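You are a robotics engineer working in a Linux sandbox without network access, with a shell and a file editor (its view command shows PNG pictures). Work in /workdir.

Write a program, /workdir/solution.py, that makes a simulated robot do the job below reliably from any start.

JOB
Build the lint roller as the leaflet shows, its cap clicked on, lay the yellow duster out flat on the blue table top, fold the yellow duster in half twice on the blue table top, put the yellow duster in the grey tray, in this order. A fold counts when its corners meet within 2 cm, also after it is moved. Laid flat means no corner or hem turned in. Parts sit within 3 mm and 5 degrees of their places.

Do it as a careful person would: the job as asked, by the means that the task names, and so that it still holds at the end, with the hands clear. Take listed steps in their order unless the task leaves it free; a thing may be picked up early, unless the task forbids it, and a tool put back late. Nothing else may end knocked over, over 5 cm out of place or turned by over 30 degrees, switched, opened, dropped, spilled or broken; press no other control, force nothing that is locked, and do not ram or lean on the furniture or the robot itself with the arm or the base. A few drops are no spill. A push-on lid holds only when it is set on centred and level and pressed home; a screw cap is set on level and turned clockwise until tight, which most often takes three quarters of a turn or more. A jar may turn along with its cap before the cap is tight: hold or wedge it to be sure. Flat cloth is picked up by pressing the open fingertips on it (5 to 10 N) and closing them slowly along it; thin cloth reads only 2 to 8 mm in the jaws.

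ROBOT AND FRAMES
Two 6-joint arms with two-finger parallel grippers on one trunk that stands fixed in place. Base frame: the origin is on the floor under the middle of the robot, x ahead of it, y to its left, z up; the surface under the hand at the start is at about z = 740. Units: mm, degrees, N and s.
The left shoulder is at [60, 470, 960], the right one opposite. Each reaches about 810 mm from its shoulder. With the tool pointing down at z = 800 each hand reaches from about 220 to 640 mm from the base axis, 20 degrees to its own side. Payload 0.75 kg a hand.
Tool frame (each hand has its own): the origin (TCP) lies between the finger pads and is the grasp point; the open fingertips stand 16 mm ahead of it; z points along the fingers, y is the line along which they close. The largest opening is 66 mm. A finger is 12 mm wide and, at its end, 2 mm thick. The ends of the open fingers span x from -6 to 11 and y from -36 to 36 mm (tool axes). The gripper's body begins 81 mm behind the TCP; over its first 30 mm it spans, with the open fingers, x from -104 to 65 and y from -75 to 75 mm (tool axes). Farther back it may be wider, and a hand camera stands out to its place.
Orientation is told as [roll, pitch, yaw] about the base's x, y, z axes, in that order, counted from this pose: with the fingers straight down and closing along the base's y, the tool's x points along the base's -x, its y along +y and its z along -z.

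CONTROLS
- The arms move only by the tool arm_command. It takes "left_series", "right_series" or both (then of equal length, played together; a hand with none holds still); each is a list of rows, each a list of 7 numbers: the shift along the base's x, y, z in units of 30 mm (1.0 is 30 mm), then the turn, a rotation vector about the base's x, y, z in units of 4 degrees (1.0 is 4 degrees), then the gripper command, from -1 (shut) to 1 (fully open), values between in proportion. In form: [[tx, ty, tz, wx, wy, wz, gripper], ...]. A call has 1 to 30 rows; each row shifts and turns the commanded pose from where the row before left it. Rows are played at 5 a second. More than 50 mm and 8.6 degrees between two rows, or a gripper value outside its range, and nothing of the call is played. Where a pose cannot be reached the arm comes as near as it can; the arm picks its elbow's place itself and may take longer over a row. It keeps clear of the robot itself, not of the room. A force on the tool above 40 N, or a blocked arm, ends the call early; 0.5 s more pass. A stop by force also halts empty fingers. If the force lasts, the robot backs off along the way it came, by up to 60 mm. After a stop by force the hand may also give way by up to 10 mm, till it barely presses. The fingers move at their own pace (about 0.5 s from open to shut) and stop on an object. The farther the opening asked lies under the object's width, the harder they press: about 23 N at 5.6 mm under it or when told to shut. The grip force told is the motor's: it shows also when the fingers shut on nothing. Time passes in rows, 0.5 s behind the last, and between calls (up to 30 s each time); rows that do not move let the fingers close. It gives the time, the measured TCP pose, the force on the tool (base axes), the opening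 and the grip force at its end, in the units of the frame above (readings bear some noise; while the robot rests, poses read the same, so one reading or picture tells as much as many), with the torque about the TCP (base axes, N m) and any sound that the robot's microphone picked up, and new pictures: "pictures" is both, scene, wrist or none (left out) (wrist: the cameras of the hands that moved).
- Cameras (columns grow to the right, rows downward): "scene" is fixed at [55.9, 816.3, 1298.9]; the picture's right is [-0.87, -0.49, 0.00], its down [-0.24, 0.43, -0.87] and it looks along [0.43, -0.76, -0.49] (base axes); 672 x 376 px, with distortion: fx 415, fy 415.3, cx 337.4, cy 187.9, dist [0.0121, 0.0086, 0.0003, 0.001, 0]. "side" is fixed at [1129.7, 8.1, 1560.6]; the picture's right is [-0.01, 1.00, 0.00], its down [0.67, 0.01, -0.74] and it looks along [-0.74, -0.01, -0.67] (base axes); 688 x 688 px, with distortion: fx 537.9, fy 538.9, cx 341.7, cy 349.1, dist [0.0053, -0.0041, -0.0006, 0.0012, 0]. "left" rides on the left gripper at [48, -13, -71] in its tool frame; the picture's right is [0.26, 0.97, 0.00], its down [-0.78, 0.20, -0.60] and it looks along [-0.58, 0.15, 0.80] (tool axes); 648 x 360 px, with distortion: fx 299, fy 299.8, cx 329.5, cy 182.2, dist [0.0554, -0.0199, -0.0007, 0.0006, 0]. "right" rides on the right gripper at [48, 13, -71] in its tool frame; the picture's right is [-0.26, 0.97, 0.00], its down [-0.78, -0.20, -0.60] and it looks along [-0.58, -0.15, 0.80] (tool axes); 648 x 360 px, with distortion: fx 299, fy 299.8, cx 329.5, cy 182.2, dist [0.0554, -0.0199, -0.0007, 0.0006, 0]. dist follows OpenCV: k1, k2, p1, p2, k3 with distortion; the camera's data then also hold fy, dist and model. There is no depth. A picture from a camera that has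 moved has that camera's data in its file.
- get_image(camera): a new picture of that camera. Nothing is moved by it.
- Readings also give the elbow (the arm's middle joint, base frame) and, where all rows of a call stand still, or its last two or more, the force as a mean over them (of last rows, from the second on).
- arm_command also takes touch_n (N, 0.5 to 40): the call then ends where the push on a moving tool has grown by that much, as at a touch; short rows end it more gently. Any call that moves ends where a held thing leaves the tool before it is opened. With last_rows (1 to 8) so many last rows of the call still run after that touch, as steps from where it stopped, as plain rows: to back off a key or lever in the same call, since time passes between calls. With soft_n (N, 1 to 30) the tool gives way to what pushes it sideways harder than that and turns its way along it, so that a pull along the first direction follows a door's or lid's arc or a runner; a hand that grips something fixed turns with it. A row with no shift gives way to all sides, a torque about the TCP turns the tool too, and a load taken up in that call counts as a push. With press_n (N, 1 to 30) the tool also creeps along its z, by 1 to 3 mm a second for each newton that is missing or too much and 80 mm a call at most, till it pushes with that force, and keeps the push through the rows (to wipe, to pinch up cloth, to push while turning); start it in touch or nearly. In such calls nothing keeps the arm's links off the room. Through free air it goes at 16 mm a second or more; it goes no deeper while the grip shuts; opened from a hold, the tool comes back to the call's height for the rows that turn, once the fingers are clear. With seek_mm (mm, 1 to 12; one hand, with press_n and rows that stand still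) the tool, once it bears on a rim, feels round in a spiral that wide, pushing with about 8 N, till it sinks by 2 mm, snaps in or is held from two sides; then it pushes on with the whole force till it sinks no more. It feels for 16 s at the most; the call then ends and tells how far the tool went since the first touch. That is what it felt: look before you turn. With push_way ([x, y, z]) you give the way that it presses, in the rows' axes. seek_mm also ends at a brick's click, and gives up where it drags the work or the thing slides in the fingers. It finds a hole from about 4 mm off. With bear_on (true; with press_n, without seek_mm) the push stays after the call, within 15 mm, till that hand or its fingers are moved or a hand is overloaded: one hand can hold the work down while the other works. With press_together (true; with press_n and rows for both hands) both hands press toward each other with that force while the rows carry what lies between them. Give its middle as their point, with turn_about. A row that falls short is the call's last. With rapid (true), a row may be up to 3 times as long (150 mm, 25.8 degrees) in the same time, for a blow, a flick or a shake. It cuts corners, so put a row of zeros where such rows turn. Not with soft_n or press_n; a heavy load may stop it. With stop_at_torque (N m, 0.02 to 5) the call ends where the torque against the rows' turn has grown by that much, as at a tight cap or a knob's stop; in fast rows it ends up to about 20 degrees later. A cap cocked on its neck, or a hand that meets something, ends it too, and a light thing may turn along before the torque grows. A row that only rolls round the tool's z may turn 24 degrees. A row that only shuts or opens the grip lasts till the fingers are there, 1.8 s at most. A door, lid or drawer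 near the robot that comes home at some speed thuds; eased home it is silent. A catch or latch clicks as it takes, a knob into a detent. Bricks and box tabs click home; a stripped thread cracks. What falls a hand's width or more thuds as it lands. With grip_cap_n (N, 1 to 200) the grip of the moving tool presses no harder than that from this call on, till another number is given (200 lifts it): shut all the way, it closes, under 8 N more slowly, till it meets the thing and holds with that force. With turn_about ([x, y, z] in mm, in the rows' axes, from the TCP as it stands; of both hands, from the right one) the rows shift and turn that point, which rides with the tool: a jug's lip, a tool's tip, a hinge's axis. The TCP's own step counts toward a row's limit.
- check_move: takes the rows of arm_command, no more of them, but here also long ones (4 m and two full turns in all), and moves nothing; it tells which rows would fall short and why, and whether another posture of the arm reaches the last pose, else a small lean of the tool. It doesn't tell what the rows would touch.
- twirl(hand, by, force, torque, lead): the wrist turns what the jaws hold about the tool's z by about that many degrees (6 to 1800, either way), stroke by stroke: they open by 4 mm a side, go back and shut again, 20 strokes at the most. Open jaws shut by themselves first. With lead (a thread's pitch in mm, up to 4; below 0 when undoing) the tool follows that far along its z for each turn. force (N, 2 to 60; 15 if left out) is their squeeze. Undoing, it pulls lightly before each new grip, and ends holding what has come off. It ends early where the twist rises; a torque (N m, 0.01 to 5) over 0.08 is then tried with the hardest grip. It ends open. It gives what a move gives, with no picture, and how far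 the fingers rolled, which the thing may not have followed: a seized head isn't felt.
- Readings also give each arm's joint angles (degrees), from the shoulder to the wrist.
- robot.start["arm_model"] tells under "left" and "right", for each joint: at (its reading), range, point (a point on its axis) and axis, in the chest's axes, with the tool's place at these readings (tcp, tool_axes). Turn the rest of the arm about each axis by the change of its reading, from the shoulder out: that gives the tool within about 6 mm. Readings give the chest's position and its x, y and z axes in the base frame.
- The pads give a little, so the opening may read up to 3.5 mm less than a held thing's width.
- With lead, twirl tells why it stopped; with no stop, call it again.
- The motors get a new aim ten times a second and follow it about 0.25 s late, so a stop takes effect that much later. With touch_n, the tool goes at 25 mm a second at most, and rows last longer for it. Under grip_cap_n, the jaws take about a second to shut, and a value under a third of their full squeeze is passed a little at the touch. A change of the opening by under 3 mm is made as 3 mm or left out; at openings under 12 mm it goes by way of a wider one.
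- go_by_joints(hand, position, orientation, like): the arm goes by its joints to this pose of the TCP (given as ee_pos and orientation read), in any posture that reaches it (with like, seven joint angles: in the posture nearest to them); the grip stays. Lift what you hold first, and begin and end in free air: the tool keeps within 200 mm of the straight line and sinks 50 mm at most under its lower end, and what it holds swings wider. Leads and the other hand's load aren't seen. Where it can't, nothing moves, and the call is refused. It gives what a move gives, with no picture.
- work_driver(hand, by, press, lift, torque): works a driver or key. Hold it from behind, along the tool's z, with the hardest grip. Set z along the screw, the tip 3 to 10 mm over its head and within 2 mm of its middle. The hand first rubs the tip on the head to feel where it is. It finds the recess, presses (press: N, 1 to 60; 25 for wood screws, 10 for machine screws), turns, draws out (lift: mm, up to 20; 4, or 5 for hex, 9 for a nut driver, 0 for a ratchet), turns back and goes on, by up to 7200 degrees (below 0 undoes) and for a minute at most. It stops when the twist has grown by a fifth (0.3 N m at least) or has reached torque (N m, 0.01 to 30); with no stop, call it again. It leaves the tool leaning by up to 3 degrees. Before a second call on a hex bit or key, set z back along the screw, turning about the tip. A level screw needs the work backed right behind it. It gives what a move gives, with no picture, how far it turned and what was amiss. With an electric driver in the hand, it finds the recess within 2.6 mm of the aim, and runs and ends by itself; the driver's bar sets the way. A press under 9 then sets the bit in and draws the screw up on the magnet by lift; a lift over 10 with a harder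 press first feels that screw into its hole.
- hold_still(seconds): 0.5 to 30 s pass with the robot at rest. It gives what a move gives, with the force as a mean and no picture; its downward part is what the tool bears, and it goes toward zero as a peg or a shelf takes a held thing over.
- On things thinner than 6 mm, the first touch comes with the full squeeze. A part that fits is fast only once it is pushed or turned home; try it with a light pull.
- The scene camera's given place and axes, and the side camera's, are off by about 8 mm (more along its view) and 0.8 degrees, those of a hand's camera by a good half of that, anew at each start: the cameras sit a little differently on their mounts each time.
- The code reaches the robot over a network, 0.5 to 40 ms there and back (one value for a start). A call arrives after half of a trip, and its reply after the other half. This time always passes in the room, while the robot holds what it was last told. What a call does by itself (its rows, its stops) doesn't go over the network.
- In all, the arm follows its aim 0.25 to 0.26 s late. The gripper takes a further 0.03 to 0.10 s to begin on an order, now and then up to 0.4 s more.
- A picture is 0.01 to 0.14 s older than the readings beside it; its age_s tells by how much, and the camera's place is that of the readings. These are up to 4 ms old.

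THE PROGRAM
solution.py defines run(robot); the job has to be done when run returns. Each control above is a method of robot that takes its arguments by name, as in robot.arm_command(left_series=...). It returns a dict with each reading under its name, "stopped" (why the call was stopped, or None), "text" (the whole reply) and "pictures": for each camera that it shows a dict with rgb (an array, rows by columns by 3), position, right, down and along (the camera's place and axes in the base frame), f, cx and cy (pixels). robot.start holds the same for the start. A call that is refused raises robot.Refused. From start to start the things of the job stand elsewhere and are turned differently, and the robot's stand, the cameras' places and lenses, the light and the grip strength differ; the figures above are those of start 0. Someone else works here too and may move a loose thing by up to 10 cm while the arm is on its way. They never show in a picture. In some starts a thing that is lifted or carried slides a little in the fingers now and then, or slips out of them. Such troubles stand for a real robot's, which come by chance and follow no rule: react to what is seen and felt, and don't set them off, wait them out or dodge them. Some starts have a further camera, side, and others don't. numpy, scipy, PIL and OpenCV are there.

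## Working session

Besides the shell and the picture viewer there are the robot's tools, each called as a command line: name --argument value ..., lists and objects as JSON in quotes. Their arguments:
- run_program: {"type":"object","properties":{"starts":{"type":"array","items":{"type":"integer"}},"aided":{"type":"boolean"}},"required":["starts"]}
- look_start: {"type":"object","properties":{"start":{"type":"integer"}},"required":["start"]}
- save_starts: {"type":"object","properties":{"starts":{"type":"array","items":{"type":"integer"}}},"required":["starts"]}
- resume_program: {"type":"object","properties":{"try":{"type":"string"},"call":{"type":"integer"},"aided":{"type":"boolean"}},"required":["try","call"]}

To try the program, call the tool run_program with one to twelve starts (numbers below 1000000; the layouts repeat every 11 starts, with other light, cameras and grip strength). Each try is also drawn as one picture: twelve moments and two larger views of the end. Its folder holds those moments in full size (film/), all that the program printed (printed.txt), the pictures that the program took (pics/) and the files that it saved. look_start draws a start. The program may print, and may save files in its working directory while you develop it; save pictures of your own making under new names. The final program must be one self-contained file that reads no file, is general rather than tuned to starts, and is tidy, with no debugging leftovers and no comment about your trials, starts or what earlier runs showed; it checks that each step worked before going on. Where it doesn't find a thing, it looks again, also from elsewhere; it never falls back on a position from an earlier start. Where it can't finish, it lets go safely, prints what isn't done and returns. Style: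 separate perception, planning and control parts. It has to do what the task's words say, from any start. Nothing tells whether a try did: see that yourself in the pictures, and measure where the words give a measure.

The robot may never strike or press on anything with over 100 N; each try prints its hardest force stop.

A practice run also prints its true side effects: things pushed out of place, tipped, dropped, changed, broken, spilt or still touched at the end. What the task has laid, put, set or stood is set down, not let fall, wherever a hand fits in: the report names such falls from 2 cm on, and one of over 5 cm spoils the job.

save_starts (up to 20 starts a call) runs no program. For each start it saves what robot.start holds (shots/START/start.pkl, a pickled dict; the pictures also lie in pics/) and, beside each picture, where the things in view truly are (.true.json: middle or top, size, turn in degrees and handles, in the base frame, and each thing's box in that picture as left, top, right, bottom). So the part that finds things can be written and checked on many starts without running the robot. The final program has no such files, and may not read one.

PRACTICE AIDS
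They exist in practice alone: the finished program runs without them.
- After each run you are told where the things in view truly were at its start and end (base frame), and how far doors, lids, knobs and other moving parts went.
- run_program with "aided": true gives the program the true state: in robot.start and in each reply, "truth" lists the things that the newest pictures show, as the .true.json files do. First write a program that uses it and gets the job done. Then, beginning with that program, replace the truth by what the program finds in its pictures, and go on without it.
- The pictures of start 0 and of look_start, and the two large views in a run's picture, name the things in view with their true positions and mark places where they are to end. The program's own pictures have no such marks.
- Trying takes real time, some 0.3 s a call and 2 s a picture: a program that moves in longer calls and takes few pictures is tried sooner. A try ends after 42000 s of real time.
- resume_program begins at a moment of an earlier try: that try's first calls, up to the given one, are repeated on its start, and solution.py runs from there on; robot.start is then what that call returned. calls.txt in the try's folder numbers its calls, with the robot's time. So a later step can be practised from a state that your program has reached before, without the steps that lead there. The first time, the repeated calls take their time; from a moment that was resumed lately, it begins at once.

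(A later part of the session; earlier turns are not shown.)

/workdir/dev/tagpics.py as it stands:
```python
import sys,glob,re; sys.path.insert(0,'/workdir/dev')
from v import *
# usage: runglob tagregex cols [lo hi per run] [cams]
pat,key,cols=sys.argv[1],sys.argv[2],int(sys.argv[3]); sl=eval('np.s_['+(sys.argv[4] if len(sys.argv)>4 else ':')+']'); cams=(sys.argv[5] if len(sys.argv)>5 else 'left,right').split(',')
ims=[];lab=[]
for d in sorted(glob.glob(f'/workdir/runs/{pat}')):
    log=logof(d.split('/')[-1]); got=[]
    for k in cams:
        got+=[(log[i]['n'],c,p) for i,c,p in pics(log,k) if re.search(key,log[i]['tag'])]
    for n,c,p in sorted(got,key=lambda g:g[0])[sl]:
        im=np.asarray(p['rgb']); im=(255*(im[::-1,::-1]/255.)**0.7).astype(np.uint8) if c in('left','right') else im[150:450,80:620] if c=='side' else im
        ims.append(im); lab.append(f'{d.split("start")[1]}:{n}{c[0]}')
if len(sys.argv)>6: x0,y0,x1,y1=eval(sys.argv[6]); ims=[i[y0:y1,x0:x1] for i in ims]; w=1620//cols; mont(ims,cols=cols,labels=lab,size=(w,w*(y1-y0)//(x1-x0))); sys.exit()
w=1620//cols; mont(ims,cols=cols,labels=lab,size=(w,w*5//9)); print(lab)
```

```bash
cd /workdir && cat src/d_cloth.py src/f_control.py src/g_survey.py
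```

```text
# ======================================================================================
# Perception: the duster
# ======================================================================================

CLOTH_SIZE = 350.0
CLOTH_Z = TABLE_Z + 1.5
CLOTH_AREA = (150, -660), (790, 440)
# Red lines divide the duster into six strips each way.
LINE_SPACING = CLOTH_SIZE / 6


class Silhouette:
    """Where the views show the duster over the table; what any of them shows bare is left out."""

    def __init__(self, views, low, high, pitch, z=CLOTH_Z):
        grid = level_grid(low, high, z, pitch)
        self.low, self.pitch = grid[0, 0, :2], pitch
        cloth, bare = np.zeros((2, *grid.shape[:2]), np.float32)
        for view in views:
            pixels, yellow = view.project(grid), view.colours["yellow"]
            cloth = np.maximum(cloth, view.sample(yellow * view.free, pixels))
            bare = np.maximum(bare, view.sample((1 - yellow) * view.free * np.maximum(
                view.colours["table"], view.colours["lit"]), pixels))
        mask = cv2.morphologyEx(((cloth > 0.5) & (bare < 0.5)).astype(np.uint8), cv2.MORPH_OPEN, np.ones((2, 2)))
        contours = cv2.findContours(mask, cv2.RETR_EXTERNAL, cv2.CHAIN_APPROX_NONE)[0]
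        contour = max(contours, key=cv2.contourArea, default=np.zeros((1, 1, 2), np.int32))
        self.mask = cv2.drawContours(np.zeros_like(mask), [contour], 0, 1, -1)
        self.depth = pitch * (cv2.distanceTransform(self.mask, cv2.DIST_L2, 5) - 0.5)
        self.area = pitch ** 2 * cv2.contourArea(contour)
        columns, rows = contour[:, 0].T
        self.rim = grid[rows, columns, :2]
        # Where the rim has no bare table next to it, the duster may go on out of sight.
        size = 2 * int(np.ceil(5 / pitch)) + 1
        self.sure = cv2.dilate(bare, np.ones((size, size), np.uint8))[rows, columns] > 0.5
        self.views,self.grid=views,grid #D

    def inside(self, points):
        """How far the points lie within the rim."""
        cells = ((points - self.low) / self.pitch).astype(np.float32).reshape(len(points), -1, 2)
        return cv2.remap(self.depth, cells[..., 1], cells[..., 0], cv2.INTER_LINEAR).reshape(points.shape[:-1])

    def centre(self):
        return self.low + self.pitch * np.argwhere(self.mask).mean(0)

    def tip(self, way):
        """The point of the rim that lies farthest along a direction."""
        return self.rim[(self.rim @ way).argmax()]

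    def corners(self):
        """The corners, counterclockwise, of the four straight lines that fit the rim best."""
        corners = cv2.boxPoints(cv2.minAreaRect(self.rim.astype(np.float32))).astype(float)
        corners = corners[np.argsort([heading(corner - corners.mean(0)) for corner in corners])]
        for reach in (25, 10, 5):
            lines = []
            for a, b in zip(corners, np.roll(corners, -1, 0)):
                share = (self.rim - a) @ (b - a) / norm(b - a) ** 2
                points = self.rim[self.sure & (distance_to_segment(self.rim, a, b) < reach) & (np.abs(share - 0.5) < 0.46)]
                points = points if len(points) > 10 else np.array([a, b])
                dx, dy, x, y = cv2.fitLine(points.astype(np.float32), cv2.DIST_HUBER, 1.0, 0.01, 0.01).ravel()
                lines.append([dy, -dx, dx * y - dy * x])
            meets = np.cross(np.roll(lines, 1, 0), lines)
            if np.abs(meets[:, 2]).min() < 0.5:
                break
            corners = meets[:, :2] / meets[:, 2:]
        return corners


def sides_of(corners):
    return norm(np.roll(corners, -1, 0) - corners)


def rim_faults(silhouette, corners):
    """How far the worst corner is cut off, and how far the rim strays from the sides between the corners."""
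    rim = silhouette.rim[silhouette.sure]
    stray = np.min([distance_to_segment(rim, a, b) for a, b in zip(corners, np.roll(corners, -1, 0))], 0)
    return max(norm(rim - corner).min() for corner in corners), np.percentile(stray, 99)


def side_along(corners, direction):
    """The side of a rectangle, as a vector, that points most nearly in a direction."""
    return max(np.roll(corners, -1, 0) - corners, key=lambda side: unit(side) @ direction)


def cloth_pixels(view, place, azimuth, alongs, acrosses, z):
    """The pixels of a grid on the cloth round a place: rows along the azimuth, columns across it."""
    points = place + alongs[:, None, None] * toward(azimuth) + acrosses[:, None] * toward(azimuth + 90)
    return view.project(np.insert(points, 2, z, 2))


def find_edge(view, place, azimuth, z):
    """How far from a place, along the azimuth, the duster begins; None if that doesn't show."""
    alongs = np.arange(-45, 20, 0.5)
    pixels = cloth_pixels(view, place, azimuth, alongs, np.arange(-12.0, 13), z)
    yellow = view.colours["yellow"] * np.maximum(view.free, view.colours["lit"])
    steps = view.sample(yellow - (1 - yellow) * np.maximum(view.free, view.colours["table"]), pixels).mean(1)
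    edge = np.cumsum(steps).argmin()
    return alongs[edge] if steps[:edge].sum() < -5 and steps[edge:].sum() > 10 else None


def find_corner(view, guess, ways, z=CLOTH_Z + 2):
    """The duster's corner near a guessed place, from which its sides run two given ways; None if it doesn't show."""
    def fit(start):
        edges = [find_edge(view, start + 12 * a + 16 * b, heading(a), z) for a, b in (ways, ways[::-1])]
        return None if None in edges else start + sum((12 + edge) * way for edge, way in zip(edges, ways))

    for shift in sorted(product((0, 22, -22), repeat=2), key=norm):
        corner = fit(guess + np.array(shift) @ ways)
        if corner is not None:
            better = fit(corner)
            return corner if better is None else better
    return None


def find_line(view, place, way, alongs, z=CLOTH_Z):
    """At which of some distances from a place a red line crosses a given way on the duster; None if none shows."""
    redness = np.log((view.smooth[..., 0] + 8) / (view.smooth[..., 1] + 8))
    pixels = [np.hstack([cloth_pixels(view, place, heading(way), alongs + side + more, np.arange(-24.0, 25, 1 + more // 50), z)
                         for more in (0, LINE_SPACING)]) for side in (0, -5, 5)]
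    here, *beside = (view.sample(redness, p) for p in pixels)
    weight = np.min([view.sample(view.colours["yellow"] * view.free, p) for p in pixels], 0)
    ridge = (here - 0.25 * np.min(beside, 0) - 0.75 * np.max(beside, 0)) * weight
    strength = np.convolve(ridge.sum(1) / np.maximum(weight.sum(1), 10), np.ones(5) / 5, "same")
    LAST[0]=round(strength.max(),3) #D
    return alongs[strength.argmax()] if strength.max() > 0.02 else None


# ======================================================================================
# Control
# ======================================================================================

class Rig:
    """Moves the hands to true poses and takes their pictures.

    Every move starts from where the tool is read to be, so the joints' lag never adds up.
    """

    # How far the command of each joint must turn back before friction lets the joint follow.
    DEAD_BAND = np.array([0.6, 0.9, 0.9, 0.1, 0.1, 0.1])

    def __init__(self, robot):
        self.robot, self.reply = robot, robot.start
        self.arms = {hand: Arm(hand) for hand in HANDS}
        self.openings = {hand: OPEN if self.width(hand) > 60 else SHUT for hand in HANDS}
        self.ways = {hand: np.zeros(6) for hand in HANDS}
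        self.held = dict.fromkeys(HANDS)
        self.heard = []
        self.scene = Scene()

    def pose(self, hand):
        return self.arms[hand].corrected(*self.arms[hand].reading(self.reply))

    def tips(self, hand):
        return self.pose(hand).to_world(TIPS)

    def width(self, hand):
        return self.reply[hand + "_grip_width"]

    def force(self, hand):
        return np.array(self.reply.get(hand + "_mean force", self.reply[hand + "_force"]))

    def torque(self, hand):
        return np.array(self.reply[hand + "_ft_torque"])

    def _rows(self, hand, path, count, opening, gradually):
        arm = self.arms[hand]
        angles = [arm.joints(pose) - arm.offsets for pose in [self.pose(hand)] + list(path)]
        told, first_ways, turning = [arm.pose(angles[0])], self.ways[hand], angles[0]
        for q in angles[1:]:
            moved = np.abs(q - turning) > 0.04
            self.ways[hand] = np.where(moved, np.sign(q - turning), self.ways[hand])
            turning = np.where(moved, q, turning)
            told.append(arm.pose(q + (self.ways[hand] - first_ways) * self.DEAD_BAND / 2))
        told += told[-1:] * (count - len(path))
        last = self.openings[hand] = self.openings[hand] if opening is None else opening
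        first = np.clip(self.width(hand), SHUT, OPEN) if gradually else last
        return np.array([np.r_[(b.p - a.p) / 30, rotvec(b.R @ a.R.T) / 4, width / 33 - 1]
                         for a, b, width in zip(told, told[1:], np.linspace(first, last, count))])

    def play(self, paths, rest=1, opening=None, gradually=False, **options):
        """Lead the hands along their paths, one pose a row. Returns why it was stopped, if it was.

        The fingers go to the opening at once, or gradually over all the rows.
        """
        count = max(map(len, paths.values())) + rest
        rows = {hand: self._rows(hand, path, count, opening, gradually) for hand, path in paths.items()}
        # Rows that are longer than the robot takes are split.
        parts = 1 + int(max(max(norm(r[:, :3]).max() / 1.62, norm(r[:, 3:6]).max() / 2.1) for r in rows.values()))
        rows = {hand: np.repeat(r / np.r_[[parts] * 6, 1], parts, 0).tolist() for hand, r in rows.items()}
        for first in range(0, count * parts, 30):
            series = {hand + "_series": r[first:first + 30] for hand, r in rows.items()}
            self.reply = self.robot.arm_command(**series, **options)
            self.heard.append(str(self.reply.get("heard", "")))
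            if self.reply["stopped"]:
                break
        self.scene.arms = {hand: arm.capsules(self.pose(hand)) for hand, arm in self.arms.items()}
        return self.reply["stopped"]

    def move_all(self, goals, pace=40.0, **options):
        return self.play({hand: straight(self.pose(hand), goal, pace) for hand, goal in goals.items()}, **options)

    def move(self, hand, goal, pace=40.0, **options):
        return self.move_all({hand: goal}, pace, **options)

    def shift(self, hand, by, **options):
        return self.move(hand, self.pose(hand).shifted(by), **options)

    def grip(self, hands, opening, rest=2, **options):
        return self.play(dict.fromkeys(hands, []), rest, opening, **options)

    def travel(self, hand, goal, **options):
        """Go to a pose that may be far off, clear of the things on the table. Returns why it was stopped, if it was."""
        arm, held = self.arms[hand], self.held[hand]
        points = hand_points(arm, self.width(hand), held)
        for _ in range(3):
            path = plan_route(self.scene, arm, self.pose(hand), goal, points, 28.0 if held else 38.0)
            stopped = self.play({hand: path}, **options)
            if stopped or norm(self.pose(hand).p - goal.p) < 35:
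                break
            note('travel short',hand,self.pose(hand).p,goal.p) #D
        return stopped

    def lead(self, stops, pace=25.0, **options):
        """Lead the tips of one or both hands in step through their stops."""
        paths = plan_lead(self.arms, {hand: self.pose(hand) for hand in stops}, stops, pace)
        r=self.play(paths, **options) #D
        for h in stops: #D
            if norm(self.tips(h)-stops[h][-1].p)>22: note('SHORT',h,self.tips(h),stops[h][-1].p) #D
        return r #D
        return self.play(paths, **options)

    def settle(self, hand, goal, within=1.0, tries=8):
        """Take up the joints' friction until the tool is at the goal."""
        for _ in range(tries):
            step = self.pose(hand).step_to(goal)
            if norm(step[:3]) < within and norm(step[3:]) < within:
                return
            self.move(hand, goal, rest=0)

    def look(self, hand, **options):
        """A picture of the hand's camera, once the arm is at rest."""
        self.play({hand: []}, pictures="wrist", **options)
        return View(self.arms[hand], self.reply["pictures"][hand], self.reply)


# ======================================================================================
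# The job: looking round
# ======================================================================================

def looking(x, y, z, azimuth, lean):
    return Pose(np.array([x, y, z], float), tool_axes(azimuth, lean))


PARKED = {"left": looking(300, 470, 1080, 0, 0), "right": looking(300, -440, 1080, 0, 0)}
PART_VIEWS = {
    "left": [looking(330, 240, 1080, 0, 0), looking(370, 170, 1050, -10, -19), looking(320, 100, 1040, -50, -8),
             looking(370, 120, 1050, 55, -5), looking(370, 290, 1070, 0, -24), looking(380, 400, 1060, -25, -20),
             looking(430, 420, 1050, -95, 0), looking(280, 360, 1040, -15, 12)],
    "right": [looking(340, 0, 1050, 75, 15), looking(410, 0, 1010, 95, 18), looking(300, -20, 1010, 95, 5),
              looking(330, -60, 1060, 30, 5)],
}
TRAY_VIEWS = [looking(380, -300, 1080, 0, -15), looking(380, -420, 1080, 0, -20), looking(400, -280, 1070, -70, -10)]
SECOND_TRAY_VIEWS = [looking(430, -520, 1080, -40, -10), looking(470, -330, 1080, 0, 0), looking(400, -200, 1080, 0, -15)]
SECOND_VIEWS = [looking(450, 330, 1060, 0, -15), looking(430, 130, 1050, -30, 0), looking(330, 330, 1050, -100, -15),
                looking(330, 150, 1050, 70, -15), looking(350, 60, 1030, -60, 0)]


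def tour(rig, hand, poses):
    views = []
    for pose in poses:
        rig.travel(hand, pose)
        views.append(rig.look(hand))
    return views


def park(rig, hands=HANDS):
    """Take the hands out of the way; one that the other arm has held up goes on afterward."""
    for hand in 2 * list(hands):
        if norm(rig.pose(hand).p - PARKED[hand].p) > 45 or rig.openings[hand] != OPEN:
            rig.travel(hand, PARKED[hand], opening=OPEN)


def locate_tray(rig):
    """Find the tray where it stands now."""
    views = []
    for poses in (TRAY_VIEWS, SECOND_TRAY_VIEWS):
        views += tour(rig, "right", poses)
        tray = find_tray(views)
        if tray is not None:
            note('tray',tray.p,round(heading(tray.R[:,0]))) #D
            rig.scene.tray = tray
            return
    if rig.scene.tray is None:
        raise Failure("can't find the tray")


def survey(rig):
    """Calibrate the arms and their cameras, and find everything on the table."""
    scene = rig.scene
    tray_views = tour(rig, "right", TRAY_VIEWS)
    views = tour(rig, "left", PART_VIEWS["left"])
    rig.travel("left", PARKED["left"])
    views += tour(rig, "right", PART_VIEWS["right"])
    rig.travel("right", PARKED["right"])
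    for arm in rig.arms.values():
        if not any(calibrate_mount(view) for view in tray_views + views if view.arm is arm):
            print(f"The {arm.hand} camera keeps its nominal place: the fingers don't show well.")
    for view in tray_views + views:
        view.refresh()
    sightings = {name: find_parts(views, name, *PARTS_AREA, spread=(10, 10, 10, 3, 3, 1)) for name in LOOKS}
    if min(map(len, sightings.values())) < 2:
        views += tour(rig, "left", SECOND_VIEWS)
        sightings = {name: find_parts(views, name, *PARTS_AREA, spread=(10, 10, 10, 3, 3, 1)) for name in LOOKS}
    if not sightings["stand"]:
        raise Failure("can't find the roller's handle")
    scene.bodies = calibrate_joints(rig.arms.values(), {name: pairs for name, pairs in sightings.items() if pairs})
    for view in tray_views + views:
        view.refresh()
    scene.leaflet, scene.tray = find_leaflet(views), find_tray(tray_views)
    scene.front = find_table_front(tray_views + views)
```

```bash
cd /workdir && sed -n '/def tool_axes/,$p' src/e_planning.py | head -400
```

```text
(no output)
```

```bash
cd /workdir && cat dev/x_r4.py; cat dev/x_n1.py; cat build.py; ls dev | tr '\n' ' '; ls; python3 dev/seq.py '113_*'
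```

```text
def main(rig,spy):
    V=dict(ck='107_start73/ck_upright1',n=738,layers=1,span=314.6,flaps=(24.8,26.8),margins=(12.9,18.5),ends=((474.7,22.6),(477.3,-331.9))); V.update(VARIANT); globals().update({k:v for k,v in V.items() if k.isupper()})
    restore(rig,f'/workdir/runs/{V["ck"]}.pkl'); spy.n=V['n']
    ends={h:np.array(o,float) for h,o in zip(HANDS,V['ends'])}; way=toward(line_through(ends).angle-90)
    if rig.tips('left')[2]<780: rig.lead(line_between(rig).stops(way, LANDING[::-1]), 10)
    edge=lay_on(rig,ends,{h:f+4 for h,f in zip(HANDS,V['flaps'])},dict(zip(HANDS,V['margins'])),V['span'],V['layers'])
    sweep_off(rig,way,46,20); iron(rig,edge); gaps(rig,'=FOLD'); [rig.look(h) for h in HANDS]
def main(rig,spy):
    V=dict(ck='036_start58/ck_flat',steps='1u2t',centre=None); V.update(VARIANT); globals().update({k:v for k,v in V.items() if k.isupper()})
    restore(rig,f'/workdir/runs/{V["ck"]}.pkl'); centre=np.array(V['centre']) if V['centre'] else own(rig).mean(0)
    try:
        if 'p' in V['steps']:
            # push the flat duster forward by pinching its far part
            c=own(rig); ends=end_of(c,toward(0)); line=line_through({h:ends[h]+[-120,-14*SIDES[h]] for h in HANDS})
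            poses={h:plan_stance(rig.scene,rig.arms[h],line.end(h),-90) for h in HANDS}
            for h in HANDS: rig.travel(h,backed_off(poses[h],42),opening=PINCH_OPENING)
            touch_down(rig,poses); rig.move_all({h:rig.pose(h).shifted([V.get('push',34),0,0]) for h in HANDS},4,**PRESS)
            rig.move_all({h:backed_off(rig.pose(h),60) for h in HANDS},10); park(rig); checkpoint(rig,'flat'); centre=duster(rig,tag='pushed')[:,:2].mean(0)
        if '1' in V['steps']: centre=fold(rig,centre,1); checkpoint(rig,'fold1'); note(centre); gaps(rig,'=FOLD1')
        if 'L' in V['steps']:
            line=line_between(rig)._replace(span=V['span']); overhangs={h:np.array(o) for h,o in zip(HANDS,V['over'])}; ends={h:np.array(o,float) for h,o in zip(HANDS,V['ends'])}
            centre=line_through(lay_on(rig,line,overhangs,ends,FLAP_GAINS[2])).centre-[87,0]; checkpoint(rig,'fold2'); note(centre); gaps(rig,'=FOLD2')
        if 'u' in V['steps']: centre=turn_strip(rig,centre); checkpoint(rig,'turned'); note(centre); gaps(rig,'=TURNED')
        if '2' in V['steps']: centre=fold(rig,centre,2); checkpoint(rig,'fold2'); note(centre); gaps(rig,'=FOLD2')
        if 't' in V['steps']: put_in_tray(rig,centre); gaps(rig,'=TRAY')
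    except Setback as e: note('SETBACK',e)
import glob,sys
src=''.join(open(f).read() for f in sorted(glob.glob('/workdir/src/[a-z]_*.py')))
open('/workdir/dev/sol.py','w').write(src)
if len(sys.argv)>1:
    if sys.argv[1]=='final': src=''.join(l for l in src.splitlines(True) if not l.rstrip().endswith('#D'))
    extra='' if sys.argv[1]=='final' else open('/workdir/dev/hooks.py').read()+(open(sys.argv[1]).read() if sys.argv[1]!='dev' else '')
    open('/workdir/solution.py','w').write(src+extra)
__pycache__ _v.py _x.py cal1.py cal2.pkl cal2.py cal3.py cal4.py cl.py dry.py dry2.py dry3.py dry5.py dry6.py dry7.py ed.py fit0.py flats.py full.py hangs.py hooks.py hull.py kin0.py last.py lay.py layouts.pkl lib0.py mix.py names.py near.py o.sh p.sh r.sh s6v.py seq.py side.py sol.py story.py story2.py t1.py t10.py t11.py t12.py t13.py t14.py t15.py t16.py t17.py t18.py t19.py t2.py t20.py t21.py t22.py t23.py t24.py t25.py t26.py t3.py t30.py t31.py t32.py t33.py t34.py t4.py t40.py t41.py t42.py t43.py t5.py t50.py t51.py t52.py t6.py t60.py t61.py t7.py t8.py t9.py tagpics.py tc.py tq.py v.py x_all.py x_build.py x_c1.py x_c2.py x_c3.py x_carry.py x_edge.py x_f1.py x_f2.py x_f5.py x_ff.py x_g1.py x_g2.py x_g3.py x_g4.py x_g5.py x_g6.py x_k1.py x_k2.py x_k3.py x_l2.py x_l3.py x_lay.py x_lv.py x_m2.py x_m3.py x_n1.py x_p1.py x_p2.py x_p3.py x_p4.py x_peck.py x_pick.py x_q1.py x_r1.py x_r2.py x_r3.py x_r4.py x_s1.py x_s2.py x_s5.py x_s6.py x_servo.py x_step.py x_survey.py x_t1.py zoom.py build.py
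dev
lay.sh
mk.sh
pics
runs
shots
solution.py
src
src_bak_020
src_bak_023
src_bak_036
src_bak_049
src_bak_066
src_bak_067
src_bak_073
src_bak_081
src_bak_087
src_bak_095
src_bak_104
src_bak_107
src_bak_110
src_bak_113
start0
tools_mont.py
view
113_start76 t330 t270 H250 t308 H316 t287 H342 r- l39 F(234 251 186 373|92|74) H358 t349 H394 t374 t271 H270 t376 <the duster doesn't come to lie flat.>
    t277 t203 <if time.time()-SPY[0].t0>LIMIT: raise Failure('dev time limit')>
    <<run_path>.Failure: dev time limit> |  t=1444 rt=4801
113_start77 t317 t186 H40 <the duster's hem doesn't lie open.>
    t371 t280 H320 t323 H310 t331 H352 r21 l27 F(347 354 354 350|5|4) r31 l26 ml-3.5 mr-3.8 
    =FOLD1@1268/3624 G4,7 r30 l32 ml-2.9 mr-1.2 
    =FOLD2@1472/4279 G4,4,5,8,9,12 
    RECT (@1494/4297 G4,4,5,8,9,12 
    RECT (@1518/4368 G4,4,5,8,9,13 
    RECT (@1554/4531 G3,3,5,23,25,28 
    =END@1554/4532 G3,3,5,23,25,28 |  t=1557 rt=4534
113_start78 t231 t291 H268 t287 H291 <a side of the duster stays turned in.>
    t374 t240 H265 t374 t232 H306 t369 t252 H274 <a side of the duster stays turned in.>
    t243 t271 H336 t365 <if time.time()-SPY[0].t0>LIMIT: raise Failure('dev time limit')>
    <<run_path>.Failure: dev time limit> |  t=1545 rt=4856
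113_start79 t370 t273 H310 t370 t231 H125 <the duster's hem doesn't lie open.>
    t370 t279 H294 t246 H335 t330 H321 t286 H360 r10 l- F(318 354 343 357|10|11) H347 t332 H346 r34 l30 F(346 354 345 357|11|8) r30 l33 ml-6.0 mr11.5 ml-1.5 mr7.7 ml-0.6 mr2.5 
    =FOLD1@1813/4976 G5,14 r27 l19 ml-10.6 mr-3.9 ml-4.6 mr1.7 
    =FOLD2@2022/5736 G5,8,8,10,15,18 
    RECT (@2043/5754 G5,8,8,10,15,18 
    RECT (@2065/5819 G5,7,9,9,14,17 
    RECT (@2101/5931 G3,6,7,8,10,15 
    =END@2101/5931 G3,6,7,8,10,15 |  t=2104 rt=5934
113_start80  |  t=423 rt=528
113_start81 t372 t266 H280 t285 H240 <a side of the duster stays turned in.>
    t377 t267 H264 t235 H268 <a side of the duster stays turned in.>
    t376 t282 H305 t307 H312 <a side of the duster stays turned in.>
    t373 t319 H319 t265 H327 t320 <if time.time()-SPY[0].t0>LIMIT: raise Failure('dev time limit')>
    <<run_path>.Failure: dev time limit> |  t=1657 rt=4888
113_start82 t372 t256 H288 t260 H324 t296 H353 r30 l- F(350 350 348 353|24|6) H340 t338 H346 r- l17 F(340 340 354 356|21|23) H350 t339 H348 r29 l- F(339 348 316 356|19|6) H350 t321 H342 r- l25 F(345 351 350 354|19|14) H359 t345 H342 r30 l31 F(348 352 345 356|9|7) r28 l37 ml-8.0 mr-14.5 ml0.7 mr-1.3 
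    =FOLD1@1754/4707 G8,13 r28 l23 ml-3.0 mr-4.3 
    =FOLD2@1953/5317 G2,4,10,11,11,13 
    RECT (@1975/5338 G2,4,10,11,11,13 
    RECT (@1999/5403 G3,4,10,11,13,14 
    RECT (@2039/5538 G2,5,7,17,19,23 
    =END@2039/5539 G2,5,7,17,19,23 |  t=2042 rt=5542
113_start83  |  t=418 rt=525
113_start84 t371 t287 H345 r24 l33 F(324 357 320 354|6|8) H356 t328 H352 r23 l26 F(354 356 350 353|8|4) r25 l27 ml1.2 mr-3.1 
    =FOLD1@1053/2569 G4,9 r32 l32 ml-1.8 mr8.1 ml-2.5 mr4.1 ml4.3 mr2.0 ml-1.3 mr-1.8 
    =FOLD2@1312/3653 G3,4,7,19,20,21 
    RECT (@1332/3674 G3,4,7,19,20,21 
    RECT (@1360/3745 G3,4,7,20,21,22 
    RECT (@1401/3874 G7,8,10,13,20,21 
    =END@1401/3875 G7,8,10,13,20,21 |  t=1404 rt=3877
113_start85 t297 t348 H251 t321 H311 t372 t214 H152 <the duster's hem doesn't lie open.>
    t361 t241 H237 t372 t344 H312 t314 H292 <a side of the duster stays turned in.>
    t372 t278 H308 t294 H351 r30 l21 F(349 354 351 355|19|8) H348 t333 <if time.time()-SPY[0].t0>LIMIT: raise Failure('dev time limit')>
    <<run_path>.Failure: dev time limit> |  t=1732 rt=5228
113_start86 t325 t315 H324 t287 H276 t366 t253 H287 <a side of the duster stays turned in.>
    t371 t302 H246 t239 H266 <a side of the duster stays turned in.>
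    t274 t220 H210 t198 H216 <a side of the duster stays turned in.>
    t372 t263 <if time.time()-SPY[0].t0>LIMIT: raise Failure('dev time limit')>
    <<run_path>.Failure: dev time limit> |  t=1750 rt=5137
113_start87 t370 t276 H153 <the duster's hem doesn't lie open.>
    t371 t284 H226 t245 H279 t326 H339 r29 l28 F(348 351 353 355|8|6) r30 l31 ml12.0 mr-22.1 ml9.5 mr40.9 ml1.7 mr6.5 ml3.3 mr2.0 
    =FOLD1@1303/3503 G52,75 r24 l- ml-14.4 mr-6.1 ml-3.2 mr-0.3 
    =FOLD2@1515/4293 G4,78,78 
    RECT (@1535/4311 G4,78,78 
    RECT (@1558/4396 G6,78,82 
    RECT (@1596/4545 G24,80,97 
    =END@1596/4546 G24,80,97 |  t=1599 rt=4548
```

```bash
cd /workdir && grep -n "^def \|^class \|^[A-Z_]* = " src/e_planning.py; sed -n '/^PINCH_OPENING/,$p' src/e_planning.py
```

```text
7:def box_points(*spans, pitch=9.0):
14:GRIPPER_POINTS = np.vstack([box_points(*spans) for spans in GRIPPER_BOXES])
17:def finger_points(opening):
22:def housing_points(arm):
27:def body_points(body):
34:def distance_to(body, points):
43:class Scene:
93:def hand_points(arm, opening, held=None):
98:def straight(start, goal, pace=38.0, turn=6.2):
105:def by_joints(arm, start, goal, pace=40.0):
114:def raised(arm, pose, z, pull):
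123:def plan_route(scene, arm, start, goal, points, pace=40.0):
145:HOLDS = {
155:SEATS = {
162:BACK_OFF = 75.0
163:HOVER = 25.0
166:def holding(body, azimuth, lean):
172:def carrying(held, place, azimuth):
179:def backed_off(pose, by=BACK_OFF):
183:def on_stand(scene, height):
187:def rate(scene, arm, poses, touched):
199:def plan_placing(scene, arm, held):
210:def plan_watching(scene, arm, azimuth):
221:def plan_grasp(scene, arm, body):
240:BAND = 17
241:PINCH_OPENING = 44.0
242:LEANS = (0, 6, -6, 12, -12, 18, -18, 24, -24, 28, 32, 36, 40, 45)
243:SIDES = {"left": 1, "right": -1}
246:def plan_gaze(scene, arm, target, distance, azimuth):
259:def suits(scene, arm, pose):
267:def plan_stance(scene, arm, place, azimuth, leans=LEANS):
273:def lean_of(pose):
277:def plan_pinch(scene, arm, silhouette, tip, azimuths):
304:def within_reach(arm, point, axes):
316:def given_room(scene, arm, stop, way):
324:def plan_lead(arms, starts, stops, pace):
343:EASY_NEAR = 240
346:def plan_ground(scene):
359:class Line(namedtuple("Line", "centre angle span")):
385:def leans_apart(span):
390:def line_through(ends):
396:LAYER = 0.95
398:FLAPS = {1: 28.0, 2: 35.0, 4: 32.0}
399:EDGE_OPENINGS = {1: 44.0, 2: 48.0, 4: 46.0}
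401:MARGINS = {1: {"left": 13, "right": 18}, 2: {"left": 30, "right": 24}}
403:NEAREST_EDGE = 278.0
404:DRAW_DEPTH = 120.0
406:DRAW_BACK = 185.0
407:FAR_EDGES = {110: 480, 150: 448, 190: 410}
409:STAGGER = 4.0
411:SWEEP_HEIGHT = 11.0
414:def ease_of(scene, arms, stops, apart=True):
426:def step_tilt(layers, inward, opening):
431:def edge_stance(edge, inward, layers, azimuth, lean):
437:def scooping(start, inward, layers):
445:def end_of(corners, way):
450:def grip_line(ends, margins):
456:def plan_edge_grip(scene, arm, edge, inward, layers, azimuth, lean=0):
464:def too_near_by(line):
468:def landing_line(ends, flaps, margins, span):
478:def plan_draw_back(scene, arms, line, way):
488:def can_fold_strip(scene, arms, centre, way):
501:def pinwheel(start, goal, grips):
509:def plan_turn(scene, arms, strip):
PINCH_OPENING = 44.0
LEANS = (0, 6, -6, 12, -12, 18, -18, 24, -24, 28, 32, 36, 40, 45)
SIDES = {"left": 1, "right": -1}


def plan_gaze(scene, arm, target, distance, azimuth):
    """A pose whose camera has a point of the table in its clear band, from as straight above as it can."""
    options, points = [], hand_points(arm, OPEN)
    for slant, turn in product(range(0, 61, 5), (0, -25, 25, -50, 50)):
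        axes = tool_axes(azimuth + turn, slant - BAND)
        camera = at_height(target, TABLE_Z) - distance * tool_axes(azimuth + turn, slant)[:, 2]
        options.append((slant + 0.6 * abs(turn), Pose(camera - axes @ arm.mount.p, axes)))
    for _, pose in sorted(options, key=lambda option: option[0]):
        if arm.at_ease(pose) and arm.leeway(pose) > 3 and scene.room(arm, pose, points) > 25:
            return pose
    return None


def suits(scene, arm, pose):
    """Whether the hand can come down to a pose on the table with its fingers open for a pinch."""
    skip = ["tray"] if scene.in_tray([pose.to_world(TIPS)], 50) else []
    poses = pose, pose.shifted(40 * UP)
    return (all(arm.at_ease(pose) and arm.leeway(pose) > 3 for pose in poses)
            and all(scene.room(arm, pose, hand_points(arm, PINCH_OPENING), skip) > 6 for pose in poses))


def plan_stance(scene, arm, place, azimuth, leans=LEANS):
    """The tool's pose with the first of the leans at which both fingertips can stand at a place, or None."""
    poses = (tips_at(at_height(place, TABLE_Z), tool_axes(azimuth, lean)) for lean in leans)
    return next((pose for pose in poses if suits(scene, arm, pose)), None)


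def lean_of(pose):
    return np.degrees(np.arccos(np.clip(-pose.R[2, 2], -1, 1)))


def plan_pinch(scene, arm, silhouette, tip, azimuths):
    """The tool's pose that pinches the cloth as near to a tip of it as there is room for, or None.

    Both fingertips are to stand on the cloth; where it is narrow, they may stand astride of it.
    """
    offsets = np.moveaxis(np.mgrid[-70:71:2.0, -70:71:2.0], 0, -1).reshape(-1, 2)
    costs = []
    for azimuth in azimuths:
        feet = np.array([x * toward(azimuth) + y * (PINCH_OPENING / 2 + 1) * toward(azimuth + 90)
                         for y in (0, -1, 1) for x in (-4, 4)])
        depths = silhouette.inside(tip + offsets[:, None] + feet)
        margin, astride = depths.min(1), np.where(depths[:, :2].min(1) > 5, 50, np.inf)
        costs.append(norm(offsets) + np.where(margin < 2, astride, 4 * np.maximum(6 - margin, 0)))
    turns = np.abs(np.subtract.outer(azimuths, azimuths))
    costs = np.array(costs) + 0.03 * np.abs(azimuths - np.mean(azimuths))[:, None]
    best_cost, best = np.inf, None
    for _ in range(150):
        turn, spot = np.unravel_index(costs.argmin(), costs.shape)
        if costs[turn, spot] >= best_cost:
            break
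        pose = plan_stance(scene, arm, tip + offsets[spot], azimuths[turn])
        if pose is not None and costs[turn, spot] + 0.25 * lean_of(pose) < best_cost:
            best_cost, best = costs[turn, spot] + 0.25 * lean_of(pose), pose
        costs[np.ix_(turns[turn] < 15, norm(offsets - offsets[spot]) < 5)] = np.inf
    return best


def within_reach(arm, point, axes):
    """The tool's pose with its tips at a point, tipped outward from the axes no more than the reach asks."""
    side = at_height(toward(arm.outward(point) - 90), 0)
    low, high = 0.0, 85 - lean_of(Pose(point, axes))
    if arm.at_ease(tips_at(point, axes)):
        return tips_at(point, axes)
    for _ in range(9):
        tilt = (low + high) / 2
        low, high = (low, tilt) if arm.at_ease(tips_at(point, rot(tilt * side) @ axes)) else (tilt, high)
    return tips_at(point, rot(high * side) @ axes)


def given_room(scene, arm, stop, way):
    """A stop of the shut fingers, moved along a way by as little as keeps the hand clear of the things on the table."""
    scene, points = copy(scene), hand_points(arm, 4)
    scene.arms = {}
    return max((stop.shifted(by * way) for by in range(0, 61, 10)),
               key=lambda moved: min(scene.room(arm, within_reach(arm, *moved), points), 18) - 0.05 * norm(moved.p - stop.p))


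def plan_lead(arms, starts, stops, pace):
    """Paths on which the hands' tips go in step from stop to stop; a stop is a pose of the tips."""
    fine = {hand: [starts[hand]] for hand in stops}
    lasts = {hand: Pose(starts[hand].to_world(TIPS), starts[hand].R) for hand in stops}
    for goals in zip(*stops.values()):
        goals = dict(zip(stops, goals))
        count = max(len(straight(lasts[hand], goals[hand], 4, 1)) for hand in stops)
        for hand, share in product(stops, np.arange(1, count + 1) / count):
            fine[hand].append(within_reach(arms[hand], *between(lasts[hand], goals[hand], share)))
        lasts = goals
    steps = np.array([[a.step_to(b) for a, b in zip(path, path[1:])] for path in fine.values()])
    rows = np.r_[0, np.cumsum(np.maximum(norm(steps[..., :3]) / pace, norm(steps[..., 3:]) / 5.5).max(0))]
    picked = np.interp(np.linspace(0, rows[-1], int(rows[-1]) + 2)[1:], rows, np.arange(len(rows)))
    return {hand: [between(path[int(k)], path[int(np.ceil(k))], k % 1) for k in picked] for hand, path in fine.items()}


# The free square of the table: the x of its near side and the y of its middle.
Ground = namedtuple("Ground", "near middle")
# From this x on, an upright hand that lays a hem down stays clear of the robot's base.
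EASY_NEAR = 240


def plan_ground(scene):
    """The square beside the tray that leaves the most room to the tray, the other things and the table's edge."""
    first = scene.tray.p[1] + (TRAY_SIZE + CLOTH_SIZE) / 2
    square = box_points((0, CLOTH_SIZE), (-CLOTH_SIZE / 2, CLOTH_SIZE / 2), (CLOTH_Z, CLOTH_Z))

    def crowding(ground):
        others = scene.distance(square + [*ground, 0], ["tray"]).min()
        return ((40 - ground.middle + first) ** 2 + 2 * max(35 - others, 0) ** 2 + max(EASY_NEAR - ground.near, 0) ** 2
                + 4 * max(scene.front + 25 - ground.near, 0) ** 2)

    return min((Ground(near, first + gap) for near in range(206, 281, 2) for gap in range(14, 39, 2)), key=crowding)


class Line(namedtuple("Line", "centre angle span")):
    """A level line between the hands: its middle, its heading from the right hand to the left, and its length."""

    def end(self, hand):
        return self.centre + SIDES[hand] * self.span / 2 * toward(self.angle)

    def shifted(self, by):
        return self._replace(centre=self.centre + by)

    def inward(self, hand):
        return self.angle + 90 * (1 + SIDES[hand])

    def azimuth(self, hand):
        """On a long line the hands face each other; on a short one they stand back to back."""
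        return self.inward(hand) + 180 * (self.span < CLOTH_SIZE / 2)

    def lean(self, hand):
        """The lean at which a hand keeps clear of the other."""
        return 0 if self.span > CLOTH_SIZE / 2 else {"left": -10, "right": -8}[hand]

    def stops(self, way, steps):
        """For both hands, a stop for each step: a shift along the way and a height over the table."""
        return {hand: [Pose(at_height(self.end(hand) + shift * way, TABLE_Z + height),
                            tool_axes(self.azimuth(hand), self.lean(hand))) for shift, height in steps] for hand in HANDS}


def leans_apart(span):
    """The leans that keep two hands apart that face each other over a span."""
    return [lean for lean in LEANS if toward(lean) @ [115, -112] < span / 2 - 32] or LEANS[-1:]


def line_through(ends):
    left, right = (ends[hand][:2] for hand in HANDS)
    return Line((left + right) / 2, heading(left - right), norm(left - right))


# The thickness of the cloth under a pressing fingertip.
LAYER = 0.95
# The duster is carried by a flap along an edge: its width for one layer, for two and for four.
FLAPS = {1: 28.0, 2: 35.0, 4: 32.0}
EDGE_OPENINGS = {1: 44.0, 2: 48.0, 4: 46.0}
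# How far from the corners the hands take an edge of the open duster and the end of the strip, whose fold is on the right.
MARGINS = {1: {"left": 13, "right": 18}, 2: {"left": 30, "right": 24}}
# The least x of an edge that a hand can take; a nearer one is first drawn ahead from so far within the duster.
NEAREST_EDGE = 278.0
DRAW_DEPTH = 120.0
# Before they carry the near edge over, the hands draw it back to this x. The higher they hold it, the nearer the far edge comes.
DRAW_BACK = 185.0
FAR_EDGES = {110: 480, 150: 448, 190: 410}
# The outer layer falls behind in the second fold, so the first leaves it this much ahead at the end that is carried.
STAGGER = 4.0
# A flap is swept down at this height over the table.
SWEEP_HEIGHT = 11.0


def ease_of(scene, arms, stops, apart=True):
    """How well both hands get through their stops: the least of their room and leeway, and their arms' distance."""
    worst = np.inf
    for places in zip(*stops.values()):
        poses = {hand: within_reach(arms[hand], *place) for hand, place in zip(stops, places)}
        scene.arms = {hand: arms[hand].capsules(pose) for hand, pose in poses.items() if apart}
        for (hand, pose), place in zip(poses.items(), places):
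            arm, tipped = arms[hand], norm(rotvec(pose.R @ place.R.T))
            worst = min(worst, scene.room(arm, pose, hand_points(arm, 10)[::3]) - 8, 2 * arm.leeway(pose) - 6, 60 - tipped)
    return worst


def step_tilt(layers, inward, opening):
    """The turn that lets the inner fingertip stand on some layers of cloth while the outer one is on the table."""
    return rot(np.degrees(np.arcsin(LAYER * layers / max(opening, 10 + 2 * layers))) * at_height(toward(heading(inward) - 90), 0))


def edge_stance(edge, inward, layers, azimuth, lean):
    """The tool's pose with one fingertip a flap's width within an edge of the duster and the other on the table outside."""
    return tips_at(at_height(edge + (FLAPS[layers] - EDGE_OPENINGS[layers] / 2) * inward, TABLE_Z),
                   step_tilt(layers / 2, inward, EDGE_OPENINGS[layers]) @ tool_axes(azimuth, lean))


def scooping(start, inward, layers):
    """The poses on which the outer fingertip slides along the table, as the fingers shut evenly, up to the inner one."""
    first = EDGE_OPENINGS[layers]
    axes = step_tilt(layers, inward, first).T @ start.R
    return [tips_at(start.to_world(TIPS) + at_height((first - opening) * 0.58 * inward, 0), step_tilt(layers, inward, opening) @ axes)
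            for opening in np.linspace(first, 0, int(first / 2.3))[1:]]


def end_of(corners, way):
    """The two corners of a rectangle that lie farthest along a way, by the hand on whose side they lie."""
    return dict(zip(HANDS, sorted(corners[np.argsort(corners @ way)[2:]], key=lambda corner: -corner[1])))


def grip_line(ends, margins):
    """The line between the points at which the hands take an edge with given ends."""
    along = toward(line_through(ends).angle)
    return line_through({hand: ends[hand] - side * margins[hand] * along for hand, side in SIDES.items()})


def plan_edge_grip(scene, arm, edge, inward, layers, azimuth, lean=0):
    """The pose, as near as can be to a given lean, in which a hand can take a point of the duster's edge; or None."""
    scene = copy(scene)
    scene.arms = {}
    poses = (edge_stance(edge, inward, layers, azimuth, lean + more) for more in LEANS)
    return next((pose for pose in poses if suits(scene, arm, pose)), None)


def too_near_by(line):
    return max(NEAREST_EDGE - min(line.end(hand)[0] for hand in HANDS), 0)


def landing_line(ends, flaps, margins, span):
    """Where to set down a carried edge so that its corners come to lie on the ends of the far edge."""
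    way = toward(line_through(ends).angle - 90)
    line = line_through({hand: ends[hand] - flaps[hand] * way for hand in HANDS})
    # Where the right end is a fold, only the corners on the left have to meet.
    spare = np.clip(line.span - span - sum(margins.values()), 0, 12)
    inset = margins["left"] + (spare / 2 + STAGGER if span > CLOTH_SIZE / 2 else 0)
    return Line(line.end("left") - (inset + span / 2) * toward(line.angle), line.angle, span)


def plan_draw_back(scene, arms, line, way):
    """The least height at which to draw a held edge back so that it can be laid on the far edge, and the ease of that."""
    scene, options = copy(scene), []
    scene.arms = {}
    for height, far in FAR_EDGES.items():
        steps = [((x - line.centre[0]) / way[0], z) for x, z in ((DRAW_BACK, height), (far - 35, 11), (far + 10, 11))]
        options.append((height, min(ease_of(scene, arms, line.stops(way, steps), False), 0)))
    return max(options, key=lambda option: option[1])


def can_fold_strip(scene, arms, centre, way):
    """Whether a strip that lies along a way, give or take a little, can be taken at its near end and carried over."""
    scene, across = copy(scene), toward(heading(way) + 90)
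    scene.arms = {}
    for miss in product((-7, 7), repeat=2):
        ends = {hand: centre + miss - CLOTH_SIZE / 2 * way + side * CLOTH_SIZE / 4 * across for hand, side in SIDES.items()}
        line = grip_line(ends, MARGINS[2])
        line = line.shifted(too_near_by(line) * way)
        if not all(suits(scene, arms[hand], edge_stance(line.end(hand), way, 2, line.azimuth(hand), 0)) for hand in HANDS):
            return False
    return plan_draw_back(scene, arms, line, way)[1] > -8


def pinwheel(start, goal, grips):
    """The stops on which two fingertips turn the strip from one line to another, each at a corner that leads."""
    lines = [Line(*(a + share * (b - a) for a, b in zip(start, goal))) for share in np.linspace(0, 1, 10)]
    return {hand: [Pose(at_height(line.centre + side * (grips[0] * toward(line.angle) + grips[1] * toward(line.angle + 90)),
                                  TABLE_Z + 3), tool_axes(line.angle - 180, 0)) for line in lines]
            for hand, side in SIDES.items()}


def plan_turn(scene, arms, strip):
    """Where to turn the strip so that it can be folded again, and the hands' stops on the way there; or None."""
    scene, options = copy(scene), []
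    for angle, x, y in product(range(168, 193, 6), range(390, 470, 10), range(-115, -10, 10)):
        goal = Line(np.array([x, y]), angle, CLOTH_SIZE)
        cloth = goal.centre + np.array([CLOTH_SIZE / 2 * (a * toward(angle) + b * toward(angle + 90))
                                        for a in (-1, 0, 1) for b in np.linspace(-0.5, 0.5, 7)])
        gap = min(scene.distance(np.insert(cloth, 2, CLOTH_Z, 1)).min(), cloth[:, 0].min() - scene.front + 30)
        options.append((max(20 - gap, 0) ** 2 + norm(goal.centre - [415, -55]) + 2 * abs(angle - 180), goal))
    best = -np.inf, None
    for _, goal in sorted(options, key=lambda option: option[0])[:20]:
        if can_fold_strip(scene, arms, goal.centre, toward(goal.angle + 180)):
            for grips in ((115, 65), (100, 60)):
                stops = pinwheel(strip, goal, grips)
                best = max(best, (ease_of(scene, arms, stops), (goal.centre, stops)), key=lambda pair: pair[0])
                LAST[0]=max(best[0],-999) #D
                if best[0] > 0:
                    return best[1]
    return best[1]
```

```bash
cd /workdir && for s in 77 79 82 84; do echo == $s; sed -n '/=FOLD2/,$p' runs/113_start$s/printed.txt | cut -c1-230; done; grep -l "scooped" runs/*/printed.txt | while read f; do echo $f; grep -A1 "scooped\|=END\|packet turned" $f | grep -o "scooped [0-9.]*\|GAPS[^r]*" | tr '\n' ' '; echo; done
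```

```text
== 77
== 79
== 82
== 84
```

```bash
cd /workdir && ls runs/113_start77 | head -30; cat dev/r.sh; cat dev/hooks.py; head -c 600 runs/113_start77/printed.txt
```

```text
calls.txt
ck_cap.pkl
ck_cover.pkl
ck_drum.pkl
ck_flat.pkl
ck_fold1.pkl
ck_fold2.pkl
ck_ring.pkl
ck_roll.pkl
ck_survey.pkl
ck_turned.pkl
ck_upright1.pkl
ck_upright2.pkl
film
film.png
log.pkl
out.txt
pics
printed.txt
sil_1030_over.png
sil_1050_over.png
sil_1075_over.png
sil_360_over.png
sil_364_near.png
sil_384_over.png
sil_388_near.png
sil_428_over.png
sil_432_near.png
sil_462_over.png
sil_475_over.png
#!/bin/sh
cd /workdir; R=$(ls runs | tail -1); grep -aE "${3:->>|Error|stop}" runs/$R/out.txt | sed -E 's/array//g; s/ t=[0-9]+ rt=[0-9]+//' | cut -c1-220; python3 dev/tagpics.py $R "${4:-main}" ${1:-4} : left,right ${2:-100,150,550,360}; date


# ---------------- development hooks (never in the final file) ----------------
import sys, pickle, time, traceback, os
np.set_printoptions(suppress=True, linewidth=200, precision=1)
NAMES={'lint roller handle':'stand','bearing ring':'ring','roller drum':'drum','fresh lint roll':'roll','roller end cap':'cap','roller cover':'cover','yellow duster':'duster','grey tray':'tray','leaflet':'leaflet'}
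class Spy:
    def __init__(s, robot):
        s.r=robot; s.start=robot.start; s.Refused=robot.Refused; s.log=[]; s.truth={}; s.n=0; s.t0=time.time(); s.keep('start',{},robot.start)
    def keep(s,name,kw,r):
        d={k:v for k,v in r.items() if k!='text'}; d['call']=name; d['n']=s.n; d['kw']=kw
        f=sys._getframe(2); tags=[]
        while f and f.f_code.co_name!='run': tags.append(f.f_code.co_name); f=f.f_back
        d['tag']='/'.join(tags[::-1])
        if RIG[0] is not None: d['arms']={h:(a.offsets.copy(),tuple(a.mount)) for h,a in RIG[0].arms.items()}
        if d.get('pictures'): d['pictures']={c:{**p,'rgb':cv2.imencode('.jpg',np.asarray(p['rgb']),[1,95,cv2.IMWRITE_JPEG_SAMPLING_FACTOR,cv2.IMWRITE_JPEG_SAMPLING_FACTOR_444])[1]} for c,p in d['pictures'].items()}
        s.log.append(d)
        for t in r.get('truth',[]):
            if t['name'] in NAMES: s.truth[NAMES[t['name']]]=t
        if r.get('stopped') or r.get('heard'): print(f'  [{s.n}] {d["tag"]} stop:',r.get('stopped'),'| sound:',r.get('heard'))
    def __getattr__(s,name):
        def call(**kw):
            r=getattr(s.r,name)(**kw); s.n+=1; s.keep(name,kw,r); return r
        return call
RIG=[None]; SPY=[None]
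def note(*a): print(f'[{SPY[0].n}] t={RIG[0].reply["time_s"]:.0f} rt={time.time()-SPY[0].t0:.0f}',*a)
def plain(x):
    if isinstance(x,Body): return ('B',x.name,tuple(x.pose))
    if isinstance(x,Pose): return ('P',tuple(x))
    return x
def unplain(x):
    if isinstance(x,tuple) and isinstance(x[0],str): return Body(x[1],Pose(*x[2])) if x[0]=='B' else Pose(*x[1])
    return x
def checkpoint(rig,name):
    st=dict(n=SPY[0].n,arms={h:(a.offsets,tuple(a.mount)) for h,a in rig.arms.items()},openings=dict(rig.openings),held={h:plain(b) for h,b in rig.held.items()},
            bodies={n:plain(b) for n,b in rig.scene.bodies.items()},leaflet=plain(rig.scene.leaflet),tray=plain(rig.scene.tray),front=rig.scene.front)
    pickle.dump(st,open(f'ck_{name}.pkl','wb')); note('checkpoint',name)
def restore(rig,path):
    st=pickle.load(open(path,'rb'))
    for h,(o,m) in st['arms'].items(): rig.arms[h].offsets=o; rig.arms[h].mount=Pose(*m)
    rig.openings=st['openings']; rig.held={h:unplain(b) for h,b in st['held'].items()}
    rig.scene.bodies={n:unplain(b) for n,b in st['bodies'].items()}; rig.scene.leaflet=unplain(st['leaflet']); rig.scene.tray=unplain(st['tray'])
    SPY[0].n=st['n']; rig.scene.front=st.get('front') or rig.scene.bodies['stand'].pose.p[0]-280
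def run(robot):
    sys.stdout=open('out.txt','w',buffering=1)
    spy=SPY[0]=Spy(robot); rig=RIG[0]=Rig(spy)
    try: main(rig,spy)
    except Exception: traceback.print_exc(file=sys.stdout)
    pickle.dump(spy.log,open('log.pkl','wb'))
```

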